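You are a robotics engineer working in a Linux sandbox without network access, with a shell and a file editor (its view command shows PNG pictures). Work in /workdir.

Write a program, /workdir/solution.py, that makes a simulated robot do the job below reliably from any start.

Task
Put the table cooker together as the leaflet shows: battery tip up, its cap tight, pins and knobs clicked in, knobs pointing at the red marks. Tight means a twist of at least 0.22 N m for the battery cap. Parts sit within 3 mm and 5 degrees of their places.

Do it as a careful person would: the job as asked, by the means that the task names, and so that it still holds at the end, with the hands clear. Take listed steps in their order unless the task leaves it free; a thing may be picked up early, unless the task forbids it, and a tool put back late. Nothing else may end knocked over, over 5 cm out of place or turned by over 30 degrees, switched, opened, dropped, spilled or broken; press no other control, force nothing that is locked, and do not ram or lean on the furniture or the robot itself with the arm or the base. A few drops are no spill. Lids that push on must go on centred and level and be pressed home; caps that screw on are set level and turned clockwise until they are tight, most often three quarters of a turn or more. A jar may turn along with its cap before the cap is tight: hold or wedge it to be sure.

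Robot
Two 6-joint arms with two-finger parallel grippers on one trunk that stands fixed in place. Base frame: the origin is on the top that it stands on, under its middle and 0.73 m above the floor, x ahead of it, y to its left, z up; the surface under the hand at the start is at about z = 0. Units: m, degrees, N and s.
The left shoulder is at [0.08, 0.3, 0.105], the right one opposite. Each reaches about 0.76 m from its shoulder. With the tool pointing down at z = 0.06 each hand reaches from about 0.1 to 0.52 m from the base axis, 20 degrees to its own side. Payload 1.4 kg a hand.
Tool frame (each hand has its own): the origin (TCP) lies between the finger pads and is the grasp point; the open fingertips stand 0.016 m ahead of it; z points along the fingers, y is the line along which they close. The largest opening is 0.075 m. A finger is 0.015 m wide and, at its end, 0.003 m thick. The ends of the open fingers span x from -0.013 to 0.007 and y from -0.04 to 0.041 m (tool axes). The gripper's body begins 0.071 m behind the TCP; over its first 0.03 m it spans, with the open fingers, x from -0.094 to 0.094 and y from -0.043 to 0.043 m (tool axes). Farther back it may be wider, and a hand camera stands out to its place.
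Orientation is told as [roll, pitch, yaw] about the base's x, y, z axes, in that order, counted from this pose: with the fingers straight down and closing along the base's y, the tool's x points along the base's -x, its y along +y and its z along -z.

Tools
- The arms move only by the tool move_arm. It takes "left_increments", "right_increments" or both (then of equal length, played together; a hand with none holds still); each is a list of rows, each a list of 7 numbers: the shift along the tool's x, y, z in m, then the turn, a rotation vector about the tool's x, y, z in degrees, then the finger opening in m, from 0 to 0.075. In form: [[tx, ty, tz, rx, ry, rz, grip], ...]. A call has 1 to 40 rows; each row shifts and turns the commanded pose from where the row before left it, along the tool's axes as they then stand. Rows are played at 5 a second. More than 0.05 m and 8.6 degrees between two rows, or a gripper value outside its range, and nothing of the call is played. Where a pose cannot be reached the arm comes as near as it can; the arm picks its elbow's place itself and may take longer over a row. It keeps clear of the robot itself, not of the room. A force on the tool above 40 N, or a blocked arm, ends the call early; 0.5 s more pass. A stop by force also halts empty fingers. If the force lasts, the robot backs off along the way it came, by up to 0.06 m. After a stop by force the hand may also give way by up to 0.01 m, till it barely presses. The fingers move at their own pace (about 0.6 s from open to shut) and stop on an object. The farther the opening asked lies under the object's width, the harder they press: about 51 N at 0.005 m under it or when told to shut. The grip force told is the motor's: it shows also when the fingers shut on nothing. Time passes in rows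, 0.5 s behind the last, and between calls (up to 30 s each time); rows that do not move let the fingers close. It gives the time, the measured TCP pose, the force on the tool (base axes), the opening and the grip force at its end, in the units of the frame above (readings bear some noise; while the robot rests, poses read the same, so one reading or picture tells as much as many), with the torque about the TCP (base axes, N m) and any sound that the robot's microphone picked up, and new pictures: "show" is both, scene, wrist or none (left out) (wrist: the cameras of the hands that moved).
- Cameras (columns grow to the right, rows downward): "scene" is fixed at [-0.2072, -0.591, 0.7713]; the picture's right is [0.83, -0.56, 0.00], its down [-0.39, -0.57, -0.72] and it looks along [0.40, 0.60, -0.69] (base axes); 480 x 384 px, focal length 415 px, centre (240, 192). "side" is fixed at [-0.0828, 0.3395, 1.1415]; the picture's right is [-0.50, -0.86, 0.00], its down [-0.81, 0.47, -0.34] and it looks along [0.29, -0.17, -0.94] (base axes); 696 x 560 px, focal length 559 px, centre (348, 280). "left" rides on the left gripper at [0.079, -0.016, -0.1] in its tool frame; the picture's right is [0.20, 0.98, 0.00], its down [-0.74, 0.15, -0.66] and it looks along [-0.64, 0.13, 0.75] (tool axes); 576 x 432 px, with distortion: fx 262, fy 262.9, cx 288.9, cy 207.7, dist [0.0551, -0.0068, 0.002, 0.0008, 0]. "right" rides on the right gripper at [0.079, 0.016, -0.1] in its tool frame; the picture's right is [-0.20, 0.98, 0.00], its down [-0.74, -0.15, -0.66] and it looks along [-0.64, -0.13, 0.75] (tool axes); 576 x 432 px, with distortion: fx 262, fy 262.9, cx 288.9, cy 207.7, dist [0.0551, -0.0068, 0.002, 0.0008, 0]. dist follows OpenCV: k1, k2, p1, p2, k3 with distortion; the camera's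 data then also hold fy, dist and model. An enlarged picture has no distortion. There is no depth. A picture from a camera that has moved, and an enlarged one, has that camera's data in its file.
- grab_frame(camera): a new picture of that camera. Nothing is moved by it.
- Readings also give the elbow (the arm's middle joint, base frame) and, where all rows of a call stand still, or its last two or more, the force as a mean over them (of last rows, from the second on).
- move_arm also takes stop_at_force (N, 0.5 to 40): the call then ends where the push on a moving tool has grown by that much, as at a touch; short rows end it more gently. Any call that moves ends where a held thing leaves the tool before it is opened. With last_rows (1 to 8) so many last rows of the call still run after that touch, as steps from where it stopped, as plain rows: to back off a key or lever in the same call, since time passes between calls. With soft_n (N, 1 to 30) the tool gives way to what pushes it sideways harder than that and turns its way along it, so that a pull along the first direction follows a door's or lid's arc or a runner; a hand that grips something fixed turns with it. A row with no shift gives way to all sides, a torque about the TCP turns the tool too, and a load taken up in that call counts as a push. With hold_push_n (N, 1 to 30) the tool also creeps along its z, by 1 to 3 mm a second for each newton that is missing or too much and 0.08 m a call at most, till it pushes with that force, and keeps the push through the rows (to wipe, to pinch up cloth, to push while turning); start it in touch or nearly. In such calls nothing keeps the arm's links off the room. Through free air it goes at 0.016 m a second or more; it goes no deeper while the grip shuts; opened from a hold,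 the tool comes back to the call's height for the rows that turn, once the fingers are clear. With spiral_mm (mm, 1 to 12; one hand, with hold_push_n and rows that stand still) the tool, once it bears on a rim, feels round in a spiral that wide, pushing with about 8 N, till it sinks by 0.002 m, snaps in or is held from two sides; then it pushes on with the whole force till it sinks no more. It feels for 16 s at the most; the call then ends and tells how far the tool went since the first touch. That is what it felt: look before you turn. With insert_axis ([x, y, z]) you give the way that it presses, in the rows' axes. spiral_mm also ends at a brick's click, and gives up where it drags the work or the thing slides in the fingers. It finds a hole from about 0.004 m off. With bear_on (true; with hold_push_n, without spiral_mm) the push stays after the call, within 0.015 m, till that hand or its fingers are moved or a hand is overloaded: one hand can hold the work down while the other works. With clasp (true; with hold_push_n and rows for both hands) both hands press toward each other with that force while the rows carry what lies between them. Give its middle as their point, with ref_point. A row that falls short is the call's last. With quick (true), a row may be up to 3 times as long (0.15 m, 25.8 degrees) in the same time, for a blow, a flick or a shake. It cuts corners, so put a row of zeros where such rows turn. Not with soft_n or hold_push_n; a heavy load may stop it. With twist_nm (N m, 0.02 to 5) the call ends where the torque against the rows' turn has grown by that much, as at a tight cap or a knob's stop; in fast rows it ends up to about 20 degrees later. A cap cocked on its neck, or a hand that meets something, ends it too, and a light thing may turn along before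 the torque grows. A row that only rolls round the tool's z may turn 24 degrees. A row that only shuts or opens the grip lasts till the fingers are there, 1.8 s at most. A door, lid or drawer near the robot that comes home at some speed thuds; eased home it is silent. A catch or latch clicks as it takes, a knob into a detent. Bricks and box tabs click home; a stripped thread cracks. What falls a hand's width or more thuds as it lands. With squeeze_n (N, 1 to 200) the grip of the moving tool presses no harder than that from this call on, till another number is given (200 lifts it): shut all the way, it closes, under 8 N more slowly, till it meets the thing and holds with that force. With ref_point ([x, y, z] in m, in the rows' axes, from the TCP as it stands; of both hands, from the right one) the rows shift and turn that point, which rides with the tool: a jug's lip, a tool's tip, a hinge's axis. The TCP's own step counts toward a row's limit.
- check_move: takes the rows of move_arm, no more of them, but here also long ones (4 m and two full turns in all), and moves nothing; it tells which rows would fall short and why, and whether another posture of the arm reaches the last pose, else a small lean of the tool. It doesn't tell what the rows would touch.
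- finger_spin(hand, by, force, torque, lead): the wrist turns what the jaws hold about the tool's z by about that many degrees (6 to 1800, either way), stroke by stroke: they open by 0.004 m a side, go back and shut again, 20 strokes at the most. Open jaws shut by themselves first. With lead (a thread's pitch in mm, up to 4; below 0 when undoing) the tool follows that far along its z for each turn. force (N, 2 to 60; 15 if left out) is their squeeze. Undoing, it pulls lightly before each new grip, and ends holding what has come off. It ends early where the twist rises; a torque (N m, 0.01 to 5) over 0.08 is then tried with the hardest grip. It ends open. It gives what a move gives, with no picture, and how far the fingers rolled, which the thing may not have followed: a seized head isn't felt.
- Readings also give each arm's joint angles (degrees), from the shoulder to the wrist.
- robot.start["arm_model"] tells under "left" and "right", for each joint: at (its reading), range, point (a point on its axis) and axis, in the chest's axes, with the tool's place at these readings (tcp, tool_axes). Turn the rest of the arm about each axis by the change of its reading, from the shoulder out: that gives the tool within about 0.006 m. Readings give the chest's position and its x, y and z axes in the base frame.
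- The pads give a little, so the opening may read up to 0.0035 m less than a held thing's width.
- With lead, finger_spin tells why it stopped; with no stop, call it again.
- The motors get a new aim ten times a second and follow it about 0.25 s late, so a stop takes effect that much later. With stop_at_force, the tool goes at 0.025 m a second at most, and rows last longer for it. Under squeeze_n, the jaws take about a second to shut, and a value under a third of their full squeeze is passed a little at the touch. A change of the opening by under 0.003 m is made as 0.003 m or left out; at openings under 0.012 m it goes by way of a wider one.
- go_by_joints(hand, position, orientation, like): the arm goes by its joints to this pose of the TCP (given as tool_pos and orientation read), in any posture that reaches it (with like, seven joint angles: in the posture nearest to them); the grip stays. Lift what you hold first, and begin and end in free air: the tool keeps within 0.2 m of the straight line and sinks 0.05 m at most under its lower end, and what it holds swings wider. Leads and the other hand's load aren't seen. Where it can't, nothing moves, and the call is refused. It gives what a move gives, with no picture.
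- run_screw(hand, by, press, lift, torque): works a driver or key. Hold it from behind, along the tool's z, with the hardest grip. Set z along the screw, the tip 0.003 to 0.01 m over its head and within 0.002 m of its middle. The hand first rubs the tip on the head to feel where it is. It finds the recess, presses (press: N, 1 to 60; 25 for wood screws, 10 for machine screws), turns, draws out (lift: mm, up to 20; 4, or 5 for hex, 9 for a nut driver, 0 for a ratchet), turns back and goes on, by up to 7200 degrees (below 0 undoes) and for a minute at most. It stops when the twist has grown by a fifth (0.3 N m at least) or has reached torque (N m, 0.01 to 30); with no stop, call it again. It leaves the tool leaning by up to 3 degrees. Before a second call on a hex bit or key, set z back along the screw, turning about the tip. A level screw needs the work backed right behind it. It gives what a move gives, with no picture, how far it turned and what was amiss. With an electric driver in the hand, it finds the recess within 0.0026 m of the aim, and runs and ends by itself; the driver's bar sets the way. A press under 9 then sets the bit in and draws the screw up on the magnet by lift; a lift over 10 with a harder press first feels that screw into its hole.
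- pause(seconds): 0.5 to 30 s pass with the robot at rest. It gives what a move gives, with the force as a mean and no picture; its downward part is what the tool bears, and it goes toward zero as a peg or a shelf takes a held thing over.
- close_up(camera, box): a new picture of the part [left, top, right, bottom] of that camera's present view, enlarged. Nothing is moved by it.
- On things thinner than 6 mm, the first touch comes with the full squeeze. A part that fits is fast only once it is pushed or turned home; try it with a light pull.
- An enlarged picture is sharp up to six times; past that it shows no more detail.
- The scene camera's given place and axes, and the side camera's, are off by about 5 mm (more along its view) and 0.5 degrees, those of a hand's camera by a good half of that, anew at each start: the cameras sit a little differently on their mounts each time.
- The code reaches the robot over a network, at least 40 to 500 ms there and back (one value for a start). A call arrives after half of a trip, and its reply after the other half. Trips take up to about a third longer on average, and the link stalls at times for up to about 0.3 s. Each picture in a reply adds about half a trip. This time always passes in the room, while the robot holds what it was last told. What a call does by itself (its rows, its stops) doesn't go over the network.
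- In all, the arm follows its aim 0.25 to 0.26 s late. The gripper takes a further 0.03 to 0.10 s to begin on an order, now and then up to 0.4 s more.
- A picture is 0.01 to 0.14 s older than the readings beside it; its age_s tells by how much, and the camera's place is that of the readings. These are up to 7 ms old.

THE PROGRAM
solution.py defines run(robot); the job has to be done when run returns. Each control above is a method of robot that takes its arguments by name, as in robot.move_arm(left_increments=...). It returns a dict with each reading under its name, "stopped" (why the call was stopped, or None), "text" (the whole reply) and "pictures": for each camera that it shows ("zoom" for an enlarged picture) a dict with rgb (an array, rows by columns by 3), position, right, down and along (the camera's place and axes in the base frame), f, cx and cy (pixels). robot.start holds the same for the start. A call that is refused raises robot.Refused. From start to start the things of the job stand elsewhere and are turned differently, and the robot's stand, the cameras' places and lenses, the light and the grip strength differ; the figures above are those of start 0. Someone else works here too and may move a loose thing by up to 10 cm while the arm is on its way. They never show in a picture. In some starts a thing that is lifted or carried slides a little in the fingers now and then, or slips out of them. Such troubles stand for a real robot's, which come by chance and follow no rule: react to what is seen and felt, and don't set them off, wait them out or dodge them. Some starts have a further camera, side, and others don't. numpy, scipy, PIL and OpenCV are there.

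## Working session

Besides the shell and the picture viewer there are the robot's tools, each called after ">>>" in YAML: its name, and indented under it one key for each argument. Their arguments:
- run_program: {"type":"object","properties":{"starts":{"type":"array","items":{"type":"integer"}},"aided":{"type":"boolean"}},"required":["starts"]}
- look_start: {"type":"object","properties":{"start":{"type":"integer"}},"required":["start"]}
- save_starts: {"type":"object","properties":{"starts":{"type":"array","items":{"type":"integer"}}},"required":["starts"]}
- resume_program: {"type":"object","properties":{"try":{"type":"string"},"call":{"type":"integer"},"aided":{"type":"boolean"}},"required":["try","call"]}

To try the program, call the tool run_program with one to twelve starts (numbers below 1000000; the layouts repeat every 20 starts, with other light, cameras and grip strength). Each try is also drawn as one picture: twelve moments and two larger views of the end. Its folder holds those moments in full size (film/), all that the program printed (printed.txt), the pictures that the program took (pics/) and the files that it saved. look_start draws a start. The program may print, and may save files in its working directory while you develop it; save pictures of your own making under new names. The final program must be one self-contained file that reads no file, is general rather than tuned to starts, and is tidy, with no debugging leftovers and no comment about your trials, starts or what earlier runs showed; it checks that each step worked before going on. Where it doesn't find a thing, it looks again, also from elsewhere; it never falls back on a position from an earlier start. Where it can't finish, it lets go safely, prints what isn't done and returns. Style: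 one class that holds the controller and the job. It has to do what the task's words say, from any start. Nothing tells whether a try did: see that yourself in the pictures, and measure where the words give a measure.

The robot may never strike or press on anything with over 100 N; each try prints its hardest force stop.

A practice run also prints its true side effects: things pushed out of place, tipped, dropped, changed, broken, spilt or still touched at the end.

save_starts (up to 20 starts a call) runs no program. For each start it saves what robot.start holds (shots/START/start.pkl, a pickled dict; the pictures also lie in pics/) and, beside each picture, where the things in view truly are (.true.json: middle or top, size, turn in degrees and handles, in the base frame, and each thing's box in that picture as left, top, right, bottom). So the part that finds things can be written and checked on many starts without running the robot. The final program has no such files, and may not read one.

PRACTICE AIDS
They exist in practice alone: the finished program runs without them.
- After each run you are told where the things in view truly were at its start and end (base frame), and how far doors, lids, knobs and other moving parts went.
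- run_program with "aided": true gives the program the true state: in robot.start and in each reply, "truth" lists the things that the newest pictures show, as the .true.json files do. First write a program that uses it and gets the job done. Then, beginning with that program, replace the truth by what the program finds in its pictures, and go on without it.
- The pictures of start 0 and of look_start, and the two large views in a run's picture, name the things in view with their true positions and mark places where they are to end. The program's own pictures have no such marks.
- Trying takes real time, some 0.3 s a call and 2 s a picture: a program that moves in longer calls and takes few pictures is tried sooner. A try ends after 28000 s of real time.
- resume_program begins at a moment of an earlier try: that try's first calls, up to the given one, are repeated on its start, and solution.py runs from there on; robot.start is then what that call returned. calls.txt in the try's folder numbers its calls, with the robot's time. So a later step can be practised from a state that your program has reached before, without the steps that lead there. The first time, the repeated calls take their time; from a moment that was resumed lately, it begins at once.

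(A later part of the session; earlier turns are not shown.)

```bash
cd /workdir; ls dev dev/src; wc -l dev/src/*.py; cat dev/cfg.json; nproc; free -g
```

```text
dev:
V16.pkl
__pycache__
build.py
cal1.py
cal2.py
cal3.py
cal4.py
cal5.py
cfg.json
debug.py
dev_run.py
ease_an.py
ed.py
ex.py
exper.py
f1.py
f2.py
f3.py
f4.py
f5.py
f6.py
f7.py
geo.py
inh.py
ins.py
job.py
job_v021.py
kin.py
lg.py
m_cooker.py
m_parts.py
ovl.py
ovs.py
pl.py
pl2.py
probe.py
probe_an.py
probe_fit.py
probe_fit2.py
probe_fit3.py
probe_fit4.py
probe_fit5.py
probe_fit6.py
rack_t.py
raw.py
reachmap.py
refine.py
rest_fit.py
restviews.py
selfan.py
shape.py
show.py
slides.py
src
stats.py
sur.py
sv.py
truth.py

dev/src:
1_base.py
2_solids.py
3_shapes.py
4_vision.py
5_colour.py
6_class.py
7_survey.py
8_search.py
9a_plan.py
9b_handle.py
   164 dev/src/1_base.py
   208 dev/src/2_solids.py
   286 dev/src/3_shapes.py
   143 dev/src/4_vision.py
   129 dev/src/5_colour.py
   374 dev/src/6_class.py
   182 dev/src/7_survey.py
   182 dev/src/8_search.py
   175 dev/src/9a_plan.py
   415 dev/src/9b_handle.py
  2258 total
{"limit":900,"only":[9],"exp":["show_rest"]}
2
               total        used        free      shared  buff/cache   available
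Mem:               3           0           3           0           0           3
Swap:              0           0           0
```

```bash
cd /workdir/dev; cat src/9b_handle.py
```

```text
    # ------------------------------------------------------------ measuring at close range

    def zoom(self, arm, kind, T, margin):
        """An enlarged view of a thing and its surroundings."""
        around = margin * np.vstack([np.eye(3), -np.eye(3)])
        return self.picture(arm, (apply(T, SKINS[kind][:, :3])[:, None] + around).reshape(-1, 3))

    def sight_part(self, arm, part, T, reach):
        """Where a loose part that should be near T is; None if it is not there."""
        doubt = None
        if part.kind == 'pot rest' and T[2, 2] > .99:
            # A standing rest shows only its edge, so its distance is taken from what it stands in.
            T, doubt = self.sight_seat(arm, part.T, part.kind), spread(.4, 2)
        view = self.zoom(arm, part.kind, T, reach)
        found = self.match(view, part.kind, look_alikes(part.kind, T), reach, self.scenery(arm, [part]), doubt)
        return found.T if found.score > RECOGNISED else None

    def sight_load(self, arm):
        """Measure how the part sits in the fingers, where it may have swung or slid."""
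        kind, pads = arm.part.kind, shift(z=.012)
        view = self.zoom(arm, kind, self.tool(arm) @ arm.hold, .014)
        tool, hand = self.tool(arm), self.scenery(arm, [arm.part])[-1:]
        doubt = (spread(.5, (3, 6, 1.5), inv(arm.anchor) @ pads)
                 + spread((0, 0, 1.2), 0, pose((tool @ arm.anchor)[:3, :3].T)))
        found = self.match(view, kind, [tool @ arm.anchor], .008, hand, doubt)
        if found.score < .75:
            drop, roll, pitch = np.array(list(product(range(0, 19, 3), (-8, 0, 8), range(-24, 25, 8)))).T
            slips = raised(tool, -drop * MM) @ pads @ turn(0, roll * DEG) @ turn(1, pitch * DEG) @ inv(pads)
            again = self.match(view, kind, slips @ arm.anchor, .003, hand, doubt)
            found = again if again.merit > found.merit + .045 else found
        if found.score < RECOGNISED:
            raise RuntimeError(f'the {kind} is not in the hand as it should be')
        if apart(kind, tool @ arm.anchor, found.T, 2 * MM, 4 * DEG):
            arm.anchor = inv(tool) @ found.T
            found = fit(view, SHAPES[kind], found.T, found.T, doubt, hand, (2, 1.5, 1.3))
        arm.hold = inv(tool) @ found.T

    def sight_seat(self, arm, seat, kind):
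        """Where a seat is, as this camera sees the cooker or the rack and what is already on it."""
        def together(things):
            return [s for thing in things for s in moved(SHAPES[thing.kind], inv(base.T) @ thing.T)]

        if kind == 'pot rest' and seat[2, 3] < .03:
            base = self.rack
            built = hosts = [base] + [part for part in self.things() if part.kind == kind and part.T[2, 2] > .99
                                      and norm((part.T - base.T)[:3, 3]) < 2 * RACK_PITCH]
        else:
            # Pan, guard, rests and cap have play, so the last word goes to what holds the part.
            base = self.cooker
            built = [base] + [part for part in self.parts if part.done]
            hosts = [thing for thing in built
                     if (thing.kind == 'wind guard' if kind == 'pot rest' else thing.kind not in LOOSE + ('cap',))]
        view = self.zoom(arm, kind, seat, max(.075 - np.ptp(SKINS[kind][:, 0]) / 2, .015))
        solids, scenery, frame = together(built), self.scenery(arm, built), inv(base.T) @ seat
        starts = [T for _, T in slide(view, solids, base.T, .07 * view.f[0], scenery, count=2)] + [base.T, *base.seen]
        rough = max((fit(view, solids, T, base.T, spread((5, 5, 2), (.35, .35, 1), frame), scenery, (7, 5, 3, 2, 1.3))
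                     for T in starts), key=lambda f: f.score, default=None)
        if not rough or rough.score < .35:
            raise RuntimeError(f'the seat of the {kind} is not to be seen')
        base.seen = [rough.T]
        scenery.append((together(without(built, hosts)), rough.T))
        doubt = spread((1, 1, .4), (.15, .15, .7), frame)
        return fit(view, together(hosts), rough.T, rough.T, doubt, scenery, (4, 3, 2, 1.3, 1)).T @ frame

    # ------------------------------------------------------------ picking up

    def hover(self, move, tools):
        """Bring the open fingers over the first of some tool poses, all of which must be in reach."""
        arm, arm.grip = move.arm, move.grasp.opening
        if not self.travel(arm, inverse(arm.root, raised(tools[0], move.source.rise))[0], 4, tools):
            raise RuntimeError(f'the {arm.side} arm cannot get to the {move.source.part.name}')

    def approach(self, move):
        """Bring the open fingers round a part; gives its pose as it is seen from there, or None if things have moved."""
        arm, part, rise = move.arm, move.source.part, move.source.rise
        tool = inv(part.T) @ move.take @ move.grasp.T
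        self.hover(move, [part.T @ tool])
        seen = self.sight_part(arm, part, part.T, .022)
        if self.has_moved(part, part.T, seen) or self.hemmed_in(move, laid_down(part.kind, seen), tool):
            return None
        self.settle(arm, raised(seen @ tool, .65 * rise), 2 * MM, 2)
        if norm(self.settle(arm, raised(seen @ tool, 2 * MM), 2.5 * MM, 2)[:3]) > 5 * MM:
            raise RuntimeError(f'the fingers do not get round the {part.name}')
        earlier, seen = seen, self.sight_part(arm, part, seen, .008)
        if self.has_moved(part, earlier, seen):
            self.withdraw(arm, rise)
            return None
        self.settle(arm, seen @ tool, .8 * MM, 3)
        return seen

    def hemmed_in(self, move, seen, tool):
        """Measure the loose parts beside the fingers' way from the same place; tells whether they block it."""
        def gap(other):
            return (distance(SHAPES[other.kind], apply(inv(other.T), balls[:, :3])) - balls[:, 3]).min()

        arm, part = move.arm, move.source.part
        balls = np.vstack(place_balls(raised(seen @ tool, np.linspace(0, move.source.rise, 9)), hand_balls(arm.grip)))
        near = [other for other in self.things([part]) if other.kind in LOOKS and not other.done and gap(other) < .012]
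        for other in near:
            found = self.sight_part(arm, other, other.T, .018)
            other.T = other.T if found is None else laid_down(other.kind, found)
        blocked = any(gap(other) < -self.daring - MM for other in near)
        part.T = seen if blocked else part.T
        return blocked

    def has_moved(self, part, expected, seen):
        """Whether a part is gone from where it was expected, which is then noted."""
        if seen is not None and not apart(part.kind, expected, seen, .014, 8 * DEG):
            return False
        part.last, part.T, part.done = expected, None if seen is None else laid_down(part.kind, seen), False
        return True

    def close_on(self, arm, grasp):
        """Shut the fingers, and make sure that they have met the part."""
        self.set_grip(arm, 0)
        if not -4 * MM < self.opening(arm) - grasp.width < 2 * MM:
            raise RuntimeError('the fingers have missed the part')

    def pick(self, move):
        """Take a part as planned; tells whether it was there."""
        arm, part, grasp = move.arm, move.source.part, move.grasp
        seen = self.approach(move)
        if seen is None:
            return False
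        hold = inv(self.tool(arm)) @ seen @ inv(part.T) @ move.take
        self.close_on(arm, grasp)
        arm.part, arm.grasp = part, grasp
        arm.hold = arm.anchor = shift(y=-(hold @ grasp.T)[1, 3]) @ hold
        self.withdraw(arm, move.source.rise)
        self.sight_load(arm)
        return True

    def withdraw(self, arm, rise):
        """Lift the held part straight up, or draw the open fingers off it."""
        tool = self.tool(arm)
        self.ease(arm, shift(z=rise) @ tool if arm.part else raised(tool, rise), speed=.04, rows=3)

    # ------------------------------------------------------------ putting down and putting in

    def put(self, move):
        """Bring the held part to its planned place and let go of it there."""
        arm, part = move.arm, move.arm.part
        move = self.carry(move)
        if move.target.role == 'stage':
            self.set_down(arm, move.put)
        else:
            self.insert(arm, move.put)
        part.T, part.done = move.put, part.kind in PINS + KNOBS and move.final
        self.let_go(arm)
        self.withdraw(arm, move.target.rise)
        if move.target.role == 'seat' and not part.done:
            part.done = self.check_seat(arm, part) and move.final

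    def carry(self, move):
        """Bring the held part over its place, planning anew if it has slid or the way is barred; gives the move."""
        def has_slid():
            return apart(arm.part.kind, inv(move.grasp.T), arm.hold, 5 * MM, 6 * DEG)

        arm, arrived = move.arm, True
        for _ in range(5):
            if has_slid() or not arrived:
                move = self.plan_held(arm, move.final)
            tool = move.put @ inv(arm.hold)
            arrived = self.travel(arm, inverse(arm.root, shift(z=move.target.rise) @ tool)[0], 4, [tool])
            if arrived:
                self.sight_load(arm)
                if not has_slid():
                    return move
        raise RuntimeError(f'the {arm.part.name} cannot be brought to its place')

    def height(self, arm, place):
        """How far the held part is above a place."""
        return (self.tool(arm) @ arm.hold - place)[2, 3]

    def lower(self, arm, place, height, **options):
        """Aim the held part at a height above a place; tells how high it stays."""
        self.ease(arm, shift(z=height) @ place @ inv(arm.hold), **options)
        return self.height(arm, place)

    def set_down(self, arm, place):
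        """Lower the held part until the table bears it."""
        self.settle(arm, shift(z=.012) @ place @ inv(arm.hold), 1.5 * MM, 2)
        for height in np.arange(6, -20, -4) * MM:
            if self.lower(arm, place, height, rows=5) > height + 2.5 * MM:
                return

    def relax(self, arm):
        """Take the strain off the hand."""
        self.move(arm, interpolate(arm.aim, arm.reading + arm.sag, .01, 3 * DEG))

    def let_go(self, arm):
        self.relax(arm)
        self.set_grip(arm, arm.grasp.release)
        arm.part = None

    def insert(self, arm, seat):
        """Line the held part up over its seat and ease it home."""
        kind = arm.part.kind
        engage, home, push = FITS[kind] * np.array([MM, MM, 1])
        seen, self.snapped = self.sight_seat(arm, seat, kind), False
        self.lower(arm, seen, engage + .018, speed=.05, rows=3)
        for attempt in range(3):
            self.settle(arm, shift(z=engage + 6 * MM) @ seen @ inv(arm.hold), 1.5 * MM, 2)
            self.sight_load(arm)
            seen = self.sight_seat(arm, seat, kind)
            self.settle(arm, shift(z=engage + 3 * MM) @ seen @ inv(arm.hold), .6 * MM)
            height = self.feed(arm, seen, engage, min(home, engage / 2))
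            if height < home and (not push or self.press(arm, push + 5 * attempt)) or push and self.snapped:
                return
            if abs(height - engage) < 6 * MM:
                self.touch_up(arm, engage - height)
            self.lower(arm, seen, engage + 6 * MM, speed=.03, rows=1)
        raise RuntimeError(f'the {kind} does not go in')

    def touch_up(self, arm, rise):
        """Slide the held part's estimate along the line of sight to the height that was felt."""
        ray = (arm.hold - arm.mount)[:3, 3]
        arm.hold = arm.anchor = pose(p=ray * rise / (self.tool(arm)[2, :3] @ ray)) @ arm.hold

    def feed(self, arm, seat, engage, sunk):
        """Ease the held part down, feeling round once where it is held up too high; tells how high it stays."""
        height, felt = self.lower(arm, seat, engage - 2 * MM, speed=.012, rows=7), arm.part.kind == 'cap'
        for _ in range(10):
            aim = max(height - (2 * MM if height > engage - 4 * MM else .015), -MM)
            before, height = height, self.lower(arm, seat, aim, speed=.015, rows=7, force=3)
            stalled = before - height < .8 * MM
            if height < min(sunk, 1.2 * MM) and arm.part.kind != 'cap' or stalled and (felt or height < sunk):
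                break
            if stalled:
                height, felt = self.feel_round(arm, seat, height), True
        return height

    def feel_round(self, arm, seat, height):
        """Tap lightly along a widening spiral until the part sinks."""
        for turns in np.linspace(0, 1, 25) + [[0], [1], [2]]:
            path = (.8 + .8 * turns) * MM * np.array([np.cos(2 * np.pi * turns), np.sin(2 * np.pi * turns)])
            self.jiggle(arm, shift(*path, height) @ seat @ inv(arm.hold), np.full(len(turns), 2.5), 2)
            if self.height(arm, seat) < height - 1.5 * MM:
                break
        return self.height(arm, seat)

    def press(self, arm, push):
        """Push the held part straight down, harder and harder; tells whether it has snapped in."""
        for force in np.arange(8, min(push, 33) + 1, 5):
            aim = arm.reading + arm.sag + self.lead(arm, force)
            if self.snapped or not self.play(arm, np.vstack([interpolate(arm.aim, aim, .008, 2.5 * DEG)[1:], aim])):
                break
        self.relax(arm)
        return self.snapped

    def sight_seated(self, arm, part):
        """Where a part that was put in is, as seen against its seat; None if it is not there."""
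        seat = self.sight_seat(arm, part.T, part.kind)
        view, drift = self.zoom(arm, part.kind, seat, .012), seat @ inv(part.T)
        scenery = [(S, drift @ T) for S, T in self.scenery(arm, [part])[:-1]] + self.scenery(arm)[-1:]
        doubt = spread((.4, .4, 2) if part.kind == 'pot rest' else 2, 3)
        found = self.match(view, part.kind, [seat], .008, scenery, doubt)
        # One picture tells distance poorly, so a small error along the line of sight does not count.
        expected, seen = [apply(T, middle_of(part.kind)) - view.T[:3, 3] for T in (seat, found.T)]
        back = expected / norm(expected) * np.clip(norm(expected) - norm(seen), -.008, .004)
        return inv(drift) @ pose(p=back) @ found.T if found.score > RECOGNISED else None

    def check_seat(self, arm, part):
        """Whether a part that was put in sits right, if need be by a look from elsewhere; if not, note where it is."""
        slack, found = 1.6 if part.kind in ('battery', 'cap') else 1, None
        for again in (False, True):
            with suppress(RuntimeError):
                found = self.sight_seated(again and self.look_at(apply(part.T, middle_of(part.kind))) or arm, part)
            if found is not None and not apart(part.kind, part.T, found, slack * 2.7 * MM, slack * 4 * DEG):
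                part.T = upright(found, part.T[2, 3]) if part.kind in LOOSE else part.T
                return True
        part.last, part.T = part.T, found
        return False

    # ------------------------------------------------------------ screwing the cap down

    def tighten(self, move):
        """Screw the cap down; one that jams early or never takes is left loose, to be set on anew."""
        arm, cap, rise = move.arm, move.source.part, move.source.rise
        self.hover(move, cap.T @ move.arc[[0, -1]])
        move.neck = self.sight_seat(arm, cap.T, cap.kind)
        self.settle(arm, raised(move.neck @ move.arc[0], .65 * rise), 2 * MM, 2)
        self.ease(arm, move.neck @ move.arc[0], speed=.04, rows=3)
        resisted = self.screw(move, move.arc, CAP_TWIST, CAP_TURNS)
        self.cap_tight = cap.done = resisted and self.cap_turns > .75
        if resisted and not self.cap_tight:
            self.screw(move, move.arc[::-1], 2 * CAP_TWIST, -.25)
        self.cap_turns = 0
        self.withdraw(arm, rise)

    def screw(self, move, arc, twist, goal):
        """Turn the cap about its neck, stroke by stroke, up to a count of turns; tells whether it held out before."""
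        arm, cap, resisted = move.arm, move.source.part, 0
        while resisted < 2 and self.cap_turns / goal < 1:
            self.regrip(move, arc)
            start = self.tool(arm)
            if not self.sweep(arm, move.neck @ arc, 2, twist_nm=twist) and 'torque' not in str(self.reply['stopped']):
                raise RuntimeError('the hand was held up in turning the cap')
            turned = -yaw_of(self.tool(arm) @ inv(start))
            resisted = resisted + 1 if self.reply['stopped'] and abs(turned) < 12 * DEG else 0
            self.cap_turns += turned / (2 * np.pi)
            cap.T = pose(cap.T[:3, :3], (self.cooker.T @ cap.seat)[:3, 3] - Z * CAP_PITCH * np.clip(self.cap_turns, 0, 2))
            self.relax(arm)
            self.set_grip(arm, move.grasp.opening)
        return resisted == 2

    def regrip(self, move, arc):
        """Take the open fingers back to the start of a stroke and shut them on the cap, centred on its neck."""
        arm, cap = move.arm, move.source.part
        place = norm(offset(self.tool(arm), move.neck @ arc)[:, 3:], axis=1).argmin()
        if place > 3:
            self.sweep(arm, move.neck @ arc[place::-3])
        for _ in range(3):
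            self.settle(arm, move.neck @ arc[0], MM, 2)
            earlier, move.neck = move.neck, self.sight_seat(arm, cap.T, cap.kind)
            if norm((move.neck - earlier)[:2, 3]) < MM:
                break
        self.close_on(arm, move.grasp)

    # ------------------------------------------------------------ the job

    def recover(self):
        """After a mishap: note what was lost, get clear, and put down what is still held."""
        for arm in self.arms:
            if arm.part and self.opening(arm) < max(arm.grasp.width - 4 * MM, .8 * MM):
                arm.part.last, arm.part.T, arm.part = self.tool(arm) @ arm.hold, None, None
            if not self.parked(arm):
                with suppress(RuntimeError):
                    self.relax(arm)
                    if not arm.part and not arm.grip:
                        self.set_grip(arm, min(self.opening(arm) + .012, OPEN))
                    self.withdraw(arm, .03)
            if arm.part:
                self.put(self.plan_held(arm, False))

    def search_cooker(self, part):
        """Look for a part that was lost over the cooker, where it was and on the cooker's top."""
        spot = np.r_[part.last[:2, 3], TOP * MM]
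        if distance(SHAPES['cooker'], apply(inv(self.cooker.T), spot[None]))[0] < .02 and (arm := self.look_at(spot)):
            guesses = [part.last, *(shift(*spot) @ lying_poses(part.kind))]
            view = self.zoom(arm, part.kind, guesses[1], .05)
            found = self.match(view, part.kind, guesses, .045, self.scenery(arm), first_sight=True)
            part.T = laid_down(part.kind, found.T) if found.merit > .6 else None

    def find_again(self, part):
        """Look for a part that is not where it was, first round its last place."""
        nearness = 0
        if part.last is not None:
            self.search_cooker(part)
            nearness = np.exp(-norm((CELLS - part.last[:3, 3])[..., :2], axis=2) / .06)
        self.search(nearness + np.full(CELLS.shape[:2], 1e-3), [part])
        if part.T is None:
            raise RuntimeError(f'the {part.name} is nowhere to be seen')

    def advance(self, part):
        """Take a part one move nearer to its seat, or screw it down there."""
        if part.T is None:
            self.find_again(part)
        move = self.plan_turning(part) if part.done else self.plan(part)
        twin = move.source.part
        if twin.kind == part.kind:
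            twin.T, part.T, move.source.part = part.T, twin.T, part
        try:
            if part.done:
                self.tighten(move)
            elif self.pick(move):
                self.put(move)
        except RuntimeError:
            move.source.part.setbacks[move.choice] += 2
            raise

    def finished(self, part):
        return part.done and (part.kind != 'cap' or self.cap_tight)

    def fit_part(self, part):
        """Get one part to its seat, trying again where something goes amiss."""
        trouble = 'it does not sit right'
        for _ in range(16):
            try:
                if any(arm.part for arm in self.arms):
                    self.recover()
                self.advance(part)
            except RuntimeError as mishap:
                trouble = mishap
                with suppress(RuntimeError):
                    self.recover()
            if self.finished(part):
                return
        raise RuntimeError(f'the {part.name} could not be fitted: {trouble}')

    def clear_hands(self):
        """Put down what is still held and draw both hands away."""
        for arm in self.arms:
            if arm.part:
                with suppress(RuntimeError):
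                    self.recover()
            with suppress(RuntimeError):
                self.park(arm)

    def run(self):
        try:
            self.prepare()
            self.survey()
            for part in self.parts:
                self.fit_part(part)
        except RuntimeError as trouble:
            print(f'Stopped: {trouble}.')
        self.clear_hands()
        left_over = [part.name for part in self.parts if not self.finished(part)]
        print('Not done: ' + ', '.join(left_over) + '.' if left_over else 'The cooker is put together.')


def run(robot):
    CookerJob(robot).run()
```

```bash
cd /workdir/dev; cat src/9a_plan.py; sed -n 150,290p src/3_shapes.py
```

```text
    # ------------------------------------------------------------ planning

    def site(self, part, T, role, grasps=None):
        """A place where a part is picked up ('source'), put down ('stage') or put in ('seat')."""
        low = apply(T, SKINS[part.kind][:, :3])[:, 2].min()
        rise = FITS[part.kind][0] * MM + .025 if role == 'seat' or low > 2 * MM else .04
        poses, grasps, setbacks = symmetries(part.kind, T), grasps or GRASPS[part.kind], 0 if grasps else part.setbacks
        if role == 'stage' and len(poses) > 4:
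            poses = poses[::2]
        tools = poses @ np.array([grasp.T for grasp in grasps])[:, None]
        costs, usable = np.full((2, *tools.shape[:2]), np.inf), tools[..., 2, 2] < -.4
        for arm, cost in zip(self.arms, costs):
            U = tools[usable]
            room = self.postures(arm, np.array([U, shift(z=rise) @ U, raised(U, rise)]))[1].min(0)
            sight = (U @ arm.mount)[:, :3, 3] - apply(T, middle_of(part.kind))
            steepness = np.arcsin(sight[:, 2] / norm(sight, axis=1))
            cost[usable] = (np.where(room < 2.5 * DEG, np.inf, np.maximum(1.6 - room / (10 * DEG), 0) ** 2)
                            + np.maximum(2 - steepness / (22 * DEG), 0) ** 2 * (2 if role == 'seat' else .5)
                            + 4 * (1 + U[:, 2, 2]) ** 2)
        costs += (np.array([grasp.cost for grasp in grasps])[:, None] + setbacks) / 2
        return Record(part=part, T=T, role=role, rise=rise, poses=poses, grasps=grasps, tools=tools, costs=costs,
                      checked=np.zeros(costs.shape, bool))

    def check_site(self, site, a, g, every=False):
        """Add the cost of near misses to the best unchecked ways for one arm and grasp; tells if any was due."""
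        arm, costs, checked, push = self.arms[a], site.costs[a, g], site.checked[a, g], FITS[site.part.kind][2]
        if checked[costs.argmin()] and not every or costs[~checked].min(initial=np.inf) == np.inf:
            return False
        due = [k for k in np.argsort(costs) if not checked[k] and costs[k] < np.inf][:6]
        tools = raised(site.tools[g, due][:, None], np.array([0, .3, .65, 1]) * site.rise)
        opening = site.grasps[g].opening if site.role == 'source' else site.grasps[g].release
        costs[due] += self.crowding(arm, tools, opening, site.part)
        if push and site.role == 'seat':
            costs[due] += self.strain(arm, tools[:, 0], push + 3)
        checked[due] = True
        return True

    def strain(self, arm, tools, push):
        """For tool poses, a cost for how far the aim of a push lies past the joints' ends or inside the arm."""
        q = inverse(arm.root, tools)[0]
        aims = q - arm.zero + push * push_lead(arm.root, q, np.zeros(3))
        beyond = np.maximum(aims - JOINT_MAX, JOINT_MIN - aims).max(1)
        inside_arm = -own_gap(links(arm.root, aims))
        return np.maximum(beyond / (3 * DEG), 0) ** 2 + np.maximum(inside_arm / (5 * MM), 0) ** 2

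    def crowding(self, arm, tools, opening, part):
        """For rows of tool poses, a cost for how near hand and arm come to anything but the part."""
        other, fingers = self.other(arm), 2 * len(FINGER_BALLS)
        reading, other.reading = other.reading, other.park - other.zero
        gap, height = self.gaps(arm, inverse(arm.root, tools.reshape(-1, 4, 4))[0], opening, skip=[part])
        other.reading = reading
        tips, rest, low, high = [values.reshape(len(tools), -1).min(1) for values in (
            gap[:, :fingers], gap[:, fingers:], height[:, :fingers], height[:, fingers:])]
        rest = np.minimum(rest, high)
        cost = (np.maximum(1 - tips / .008, 0) ** 2 * 2 + np.maximum(1 - rest / .025, 0) ** 2 * 3
                + np.maximum(.5 - low / MM, 0) ** 2)
        return np.where(np.minimum.reduce([tips, rest - 2 * MM, low + 1.5 * MM]) > -self.daring, cost, np.inf)

    def stages(self, part, grasps=None):
        """Free places to put a part down on its way."""
        if part.kind == 'pot rest':
            guard = any(other.kind == 'wind guard' and other.done for other in self.parts)
            slots = [self.cooker.T @ other.seat for other in without(self.parts, [part]) if other.kind == part.kind]
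            return [self.site(part, T, 'seat', grasps) for T in [*(self.rack.T @ RACK_SLOTS), *slots * guard]
                    if all(norm((T - thing.T)[:3, 3]) > .015 for thing in self.things())]
        spots, radius = grid((.06, .56), (-.38, .7), .02, 5 * MM).reshape(-1, 3), max(LOOKS[part.kind][1] / 2, .02)
        room = np.minimum(self.room_at(spots, [part]), ball_gap(np.c_[spots, 0 * spots[:, 0]], POLE)) - radius
        poses = [T for T in lying_poses(part.kind) if part.kind not in PINS or abs(T[2, 2]) < .1]
        poses = poses[::5] if part.kind in KNOBS else poses[::2] if part.kind == 'wind guard' else poses
        places = [shift(x, y) @ poses[self.random.integers(len(poses))]
                  for x, y, _ in self.random.choice(spots[room > .018], 300)]
        if part.kind in PINS:
            places += [self.cooker.T @ shift(x * MM, y * MM, TOP * MM) @ T for x, y in LEDGES for T in poses]
        return [self.site(part, T, 'stage', grasps) for T in places]

    def best_move(self, source, target, limit=np.inf):
        """The cheapest arm and grasp for a move between two sites, checked as far as needed."""
        while True:
            costs = source.costs.min(2) + target.costs.min(2)
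            a, g = np.unravel_index(costs.argmin(), costs.shape)
            if costs[a, g] >= limit:
                return None
            if not (self.check_site(source, a, g) or self.check_site(target, a, g)):
                take, put = [site.poses[site.costs[a, g].argmin()] for site in (source, target)]
                return Record(cost=costs[a, g], arm=self.arms[a], grasp=source.grasps[g], source=source,
                              target=target, take=take, put=put, final=False, choice=(a, g))

    def relay(self, source, stages, seat=None, limit=np.inf):
        """A good move to one of the stages, counting the move from there on to the seat if one is given."""
        ends = [source, seat] if seat else [source]
        for site in ends:
            for a, g in np.ndindex(site.costs.shape[:2]):
                while self.check_site(site, a, g):
                    pass
        hopes = [sum((end.costs.min(2) + stage.costs.min(2)).min() for end in ends) for stage in stages]
        best = None
        for k in np.argsort(hopes):
            if hopes[k] + len(ends) >= limit:
                break
            onward = self.best_move(stages[k], seat, limit) if seat else Record(cost=0)
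            move = onward and self.best_move(source, stages[k], limit - onward.cost)
            if move:
                best, limit = move, move.cost + onward.cost
        return best

    def plan(self, part):
        """The next move toward a part's seat; only if there is no other, one that may graze something."""
        for self.daring in np.array([0, 2.5, 5]) * MM:
            move = self.next_move(part)
            if move:
                return move
        raise RuntimeError(f'the hands cannot get at the {part.name}')

    def next_move(self, part):
        """A move of a part, or of its twin that is hardest to reach: to its seat, or to where that is easier."""
        place = self.cooker.T @ part.seat
        twins = [twin for twin in self.parts if twin.kind == part.kind and not twin.done and twin.T is not None]
        twins.sort(key=lambda twin: (norm((twin.T - place)[:2, 3]) > .025, -norm((twin.T - self.left.root)[:2, 3])))
        source = next(filter(self.can_use, (self.site(twin, twin.T, 'source') for twin in twins)), None)
        if source is None:
            return self.clear_way(twins[0])
        seat = self.site(source.part, place, 'seat')
        direct = self.best_move(source, seat)
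        if direct:
            direct.final = True
            if direct.cost < DETOUR + 2:
                return direct
        stages = self.stages(source.part)
        return (self.relay(source, stages, seat, direct.cost - DETOUR if direct else np.inf) or direct
                or self.can_use(seat) and self.relay(source, stages))

    def can_use(self, site):
        return self.best_move(site, site) is not None

    def clear_way(self, part):
        """A move that takes away a loose part which keeps the hand from another one."""
        loose = [other for other in without(self.things(), [part, self.cooker, self.rack]) if not other.done]
        for other in sorted(loose, key=lambda other: norm((other.T - part.T)[:2, 3]))[:4]:
            T, other.T = other.T, None
            helps, other.T = self.can_use(self.site(part, part.T, 'source')), T
            stages = [stage for stage in self.stages(other) if norm((stage.T - part.T)[:2, 3]) > .18] if helps else []
            move = stages and self.relay(self.site(other, T, 'source'), stages)
            if move:
                return move
        return None

    def plan_held(self, arm, to_seat):
        """A move for the part in the hand as it really sits there: to its seat, or else to any free place."""
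        part, grasps = arm.part, [Record(**{**vars(arm.grasp), 'T': inv(arm.hold)})]
        costs = np.array([[[0 if holder is arm else np.inf]] for holder in self.arms])
        hand = Record(part=part, grasps=grasps, poses=[None], costs=costs, checked=costs >= 0)
        move = to_seat and self.best_move(hand, self.site(part, self.cooker.T @ part.seat, 'seat', grasps))
        if move:
            move.final = True
        move = move or self.relay(hand, self.stages(part, grasps))
        if not move:
            raise RuntimeError(f'there is no place to put the {part.name} down')
        return move

    def plan_turning(self, cap):
        """A move that takes the cap on its neck, with the tool poses in its frame for a long clockwise stroke."""
        site, options, self.daring = self.site(cap, cap.T, 'source'), [], 0
        for a, g in np.ndindex(site.costs.shape[:2]):
            while self.check_site(site, a, g, every=True):
                pass
            for steps in range(1, 16):
                costs = site.costs[a, g][np.arange(36)[:, None] - np.arange(steps + 1)].max(1) + 40 / steps
                options.append((costs.min(), a, g, costs.argmin(), steps))
        cost, a, g, first, steps = min(options)
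        if cost == np.inf:
            raise RuntimeError('the hands have no room to turn the cap')
        arc = turn(2, (first - np.linspace(0, steps, 4 * steps + 1)) * 10 * DEG) @ site.grasps[g].T
        return Record(arm=self.arms[a], grasp=site.grasps[g], source=site, take=site.poses[first], choice=(a, g),
                      arc=arc, stroke=steps * 10 * DEG)

    middle, heading, slope = apply(T, middle_of(kind)), np.arctan2(T[1, 2], T[0, 2]), -np.arcsin(T[2, 2])
    if abs(slope) < 8 * DEG:
        middle[2], slope = level + 5.5 * MM, 0
    return pose(p=middle) @ turn(2, heading) @ turn(1, np.pi / 2 + slope) @ pose(p=-middle_of(kind))


# The main colour and the width of each kind of loose part.
LOOKS = {kind: (SHAPES[kind][1 if kind in PINS else 0].colour, np.ptp(bounds(SHAPES[kind]), axis=0)[0])
         for kind, *_ in STEPS if kind != 'pot rest'}

# For each kind: at what heights over its seat it starts to engage and counts as in (mm), and its first push home (N).
FITS = {'drip pan': (15, 4.5, 0), 'copper pin': (9, 10.5, 23), 'white pin': (9, 10.5, 23), 'burner head': (26, 4, 0),
        'flame ring': (4, 2.5, 0), 'crown': (10, 4, 0), 'ring cover': (5, 3, 0), 'crown cover': (6, 3, 0),
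        'wind guard': (17, 4.5, 0), 'pot rest': (16, 5, 0), 'battery': (51, 8, 0), 'cap': (2, 3.5, 0),
        'collar': (5, 2.5, 0), 'black knob': (13.5, 9, 28), 'red knob': (13.5, 9, 28)}
CAP_TWIST, CAP_TURNS, CAP_PITCH = .3, 4, 2 * MM

# For each round kind: the height of the finger tips on it, and its width there (mm).
ROUND_GRIPS = {'burner head': (5, 56), 'flame ring': (2.5, 57.6), 'crown': (14.5, 26), 'ring cover': (6.3, 59),
               'crown cover': (7, 29), 'battery': (51, 33), 'cap': (5, 46), 'collar': (1.3, 44),
               'black knob': (2.5, 32), 'red knob': (2.5, 32)}


def pinch(frame, tilt, width, cost=0., lead=1., gap=9):
    """A grasp that closes along a frame's y with the finger tips at its origin, tilted camera side down."""
    corner = lead * 3.5 * np.clip(tilt / 30, -1, 1)
    rise = bool(lead) * (6.3 - abs(corner)) * np.sin(abs(tilt) * DEG)
    T = frame @ shift(z=rise * MM) @ DOWN @ turn(1, -tilt * DEG) @ shift((.7 - corner) * MM, 0, -16 * MM)
    return Record(T=T, width=width * MM, opening=min((width + 2 * gap) * MM, OPEN), cost=cost,
                  release=max(width + 7, 12.1) * MM)


def grasps_of(kind):
    """The ways to hold a part, as tool poses in its frame."""
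    tilts, flips = (0, 10, -10, 20, -20, 30, -30, 38, 44, 50), turn(2, np.array([0, np.pi]))
    if kind in ROUND_GRIPS:
        (tips, width), best = ROUND_GRIPS[kind], 15 if kind == 'battery' else 0
        return [pinch(R @ shift(z=tips * MM), tilt, width, ((tilt - best) / 25) ** 2) for tilt in tilts
                for R in turn(2, np.arange(0, 360 if kind in KNOBS else 1, 15) * DEG)]
    if kind == 'drip pan':
        flare = shift(0, 74 * MM, 10.8 * MM) @ turn(0, -27 * DEG)
        return [pinch(flare @ R, tilt, 2.5, (tilt / 20) ** 2, gap=7) for tilt in (0, 12, -12) for R in flips]
    if kind == 'wind guard':
        return [pinch(turn(2, a * DEG) @ shift(0, 68.4 * MM, 15.5 * MM) @ R, tilt, 4.3, (tilt / 25) ** 2, gap=3.9)
                for tilt in tilts for a in (25, 45, 65) for R in flips]
    if kind == 'pot rest':
        return [pinch(shift(z=32 * MM) @ R, tilt, 6, (tilt / 40) ** 2, gap=7)
                for tilt in range(-40, 51, 10) for R in flips]
    across = [pinch(shift(np.sign(tilt) * (depth - 6.3 * abs(np.cos(tilt * DEG))) * MM, 0,
                          (19 - 4.5 * np.cos(tilt * DEG)) * MM), tilt, 11, cost, lead=0, gap=gap)
              for depth, gap, cost, sizes in ((4.3, 5, 0, (35, 40, 45, 50, 60, 70, 80, 90, 100, 110, 120, 135)),
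                                              (2.5, 3.5, 6, (55, 70, 90, 110)))
              for size in sizes for tilt in (size, -size)]
    length = 2 * middle_of(kind)[2] / MM
    ends = shift(z=length / 2 * MM) @ turn(0, np.pi / 2) @ flips
    return across + [pinch(T @ shift(x * MM, 0, -3.5 * MM), 0, length, 2, gap=6) for x in (-2.5, 2.5) for T in ends]


GRASPS = {kind: grasps_of(kind) for kind in FITS}

# A finger's section at three heights: z, back x, front x, inner face (back, front), thickness.
FINGER = np.array([(16, -7, 5.6, 0, 0, 2.54), (-10.85, -28.3, 6, .4, -.3, 7.1),
                   (-55.5, -72.2, 5.7, 3.9, 2.5, 25.9)])
PALM = block(box((-95, 8), (-45, 45), (-100, -62)))


def finger_shapes(opening):
    """The two fingers in the tool frame."""
    levels = np.array([[(front, b, z), (front, thick, z), (back, a, z), (back, thick * (1 if z > 0 else .8), z)]
                       for z, back, front, a, b, thick in FINGER]) + Y * opening / 2 / MM
    solids = [block(np.vstack(levels[k:k + 2]) * [1, sign, 1], creases=False) for sign in (1, -1) for k in (0, 1)]
    for s in solids:
        heights = s.edges[:, :2, 2]
        keep_edges(s, (np.ptp(heights, axis=1) > MM) | (heights[:, 0] > 0))
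    return solids


def beads(start, end, radius):
    """A row of balls (x, y, z, radius), given in mm."""
    count = int(norm(np.subtract(end, start)) / max(.8 * radius, 3)) + 2
    return np.c_[np.linspace(start, end, count), np.full(count, radius)] * MM


def finger_balls():
    rows = []
    for z in (14.8, 12, 9, 5.5, 2, -2, -7, -13, -20, -28, -37, -47, -57):
        _, back, front, _, inner, outer = [np.interp(-z, -FINGER[:, 0], column) for column in FINGER.T]
        r = (outer - inner) / 2
        rows.append(beads((back + r, inner + r, z), (front - r, inner + r, z), r))
    return np.vstack(rows)


FINGER_BALLS = finger_balls()
LINK_BALLS = [beads((0, 0, -70), (15, 0, 5), 48),
              beads((70, 0, 0), (264, 0, 0), 44),
              np.vstack([beads((0, 0, 0), (40, 0, 50), 42), beads((70, 0, 42), (252, 0, 0), 38)]),
              np.vstack([beads((0, 0, 50), (0, 0, 0), 38), beads((40, 0, 0), (78, 0, 0), 38)]),
              np.vstack([beads((-44, 0, -170), (-44, 0, -115), 36), beads((-10, 0, -150), (75, 0, -125), 16),
                         beads((86, -14, -108), (86, 14, -108), 22)]
                        + [beads((-80, y, -82), (-8, y, -82), 23) for y in (-27, 0, 27)])]


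def hand_balls(opening):
    finger = FINGER_BALLS + [0, opening / 2, 0, 0]
    return np.vstack([finger, finger * [1, -1, 1, 1], LINK_BALLS[-1]])


def skin(solids, step=5 * MM):
    """Balls of no size along the edges of a shape."""
    points = np.vstack([outline(solids, eye, step)[0] for eye in (Z + .01 * X, .01 * X - Z)])
    points = points[np.unique((points / step).round(), axis=0, return_index=True)[1]]
    return np.c_[points, np.zeros(len(points))]


SKINS = {kind: skin(solids) for kind, solids in SHAPES.items()}


def place_balls(T, balls):
    centres = apply(T, balls[:, :3])
    return np.concatenate([centres, np.broadcast_to(balls[:, 3:], centres.shape[:-1] + (1,))], -1)


# What the robot keeps apart by itself: turret, upper arm and forearm on one side, the hand on the other.
INNER_BALLS = [np.array([(14, 33, -108, 46), (14, -33, -108, 46), (23, 0, 0, 42), (3, 0, -32, 42)]) * MM,
               beads((16, 0, 13), (220, 0, 13), 52), LINK_BALLS[2][:-2] - [0, 0, 0, 4 * MM]]
OUTER_BALLS = np.array([(x, sign * y, z, r) for sign in (1, -1) for x, y, z, r in (
    (82, 17, -114, 18), (-2, 52, -60, 13), (-77, 52, -65, 14), (-40, 10, -63, 54), (3, 47, -24, 4),
    (-12, 39, -149, 24), (-44, 0, -160, 36))]) * MM


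def own_gap(frames):
    """For the link frames of postures, the least gap between the hand and the arm's inner links."""
    outer = place_balls(frames[-1], OUTER_BALLS)
    inner = np.concatenate([place_balls(T, balls) for T, balls in zip(frames, INNER_BALLS)], 1)
    gaps = norm(outer[:, :, None, :3] - inner[:, None, :, :3], axis=3) - outer[..., 3:] - inner[:, None, :, 3]
    return gaps.min((1, 2))
```

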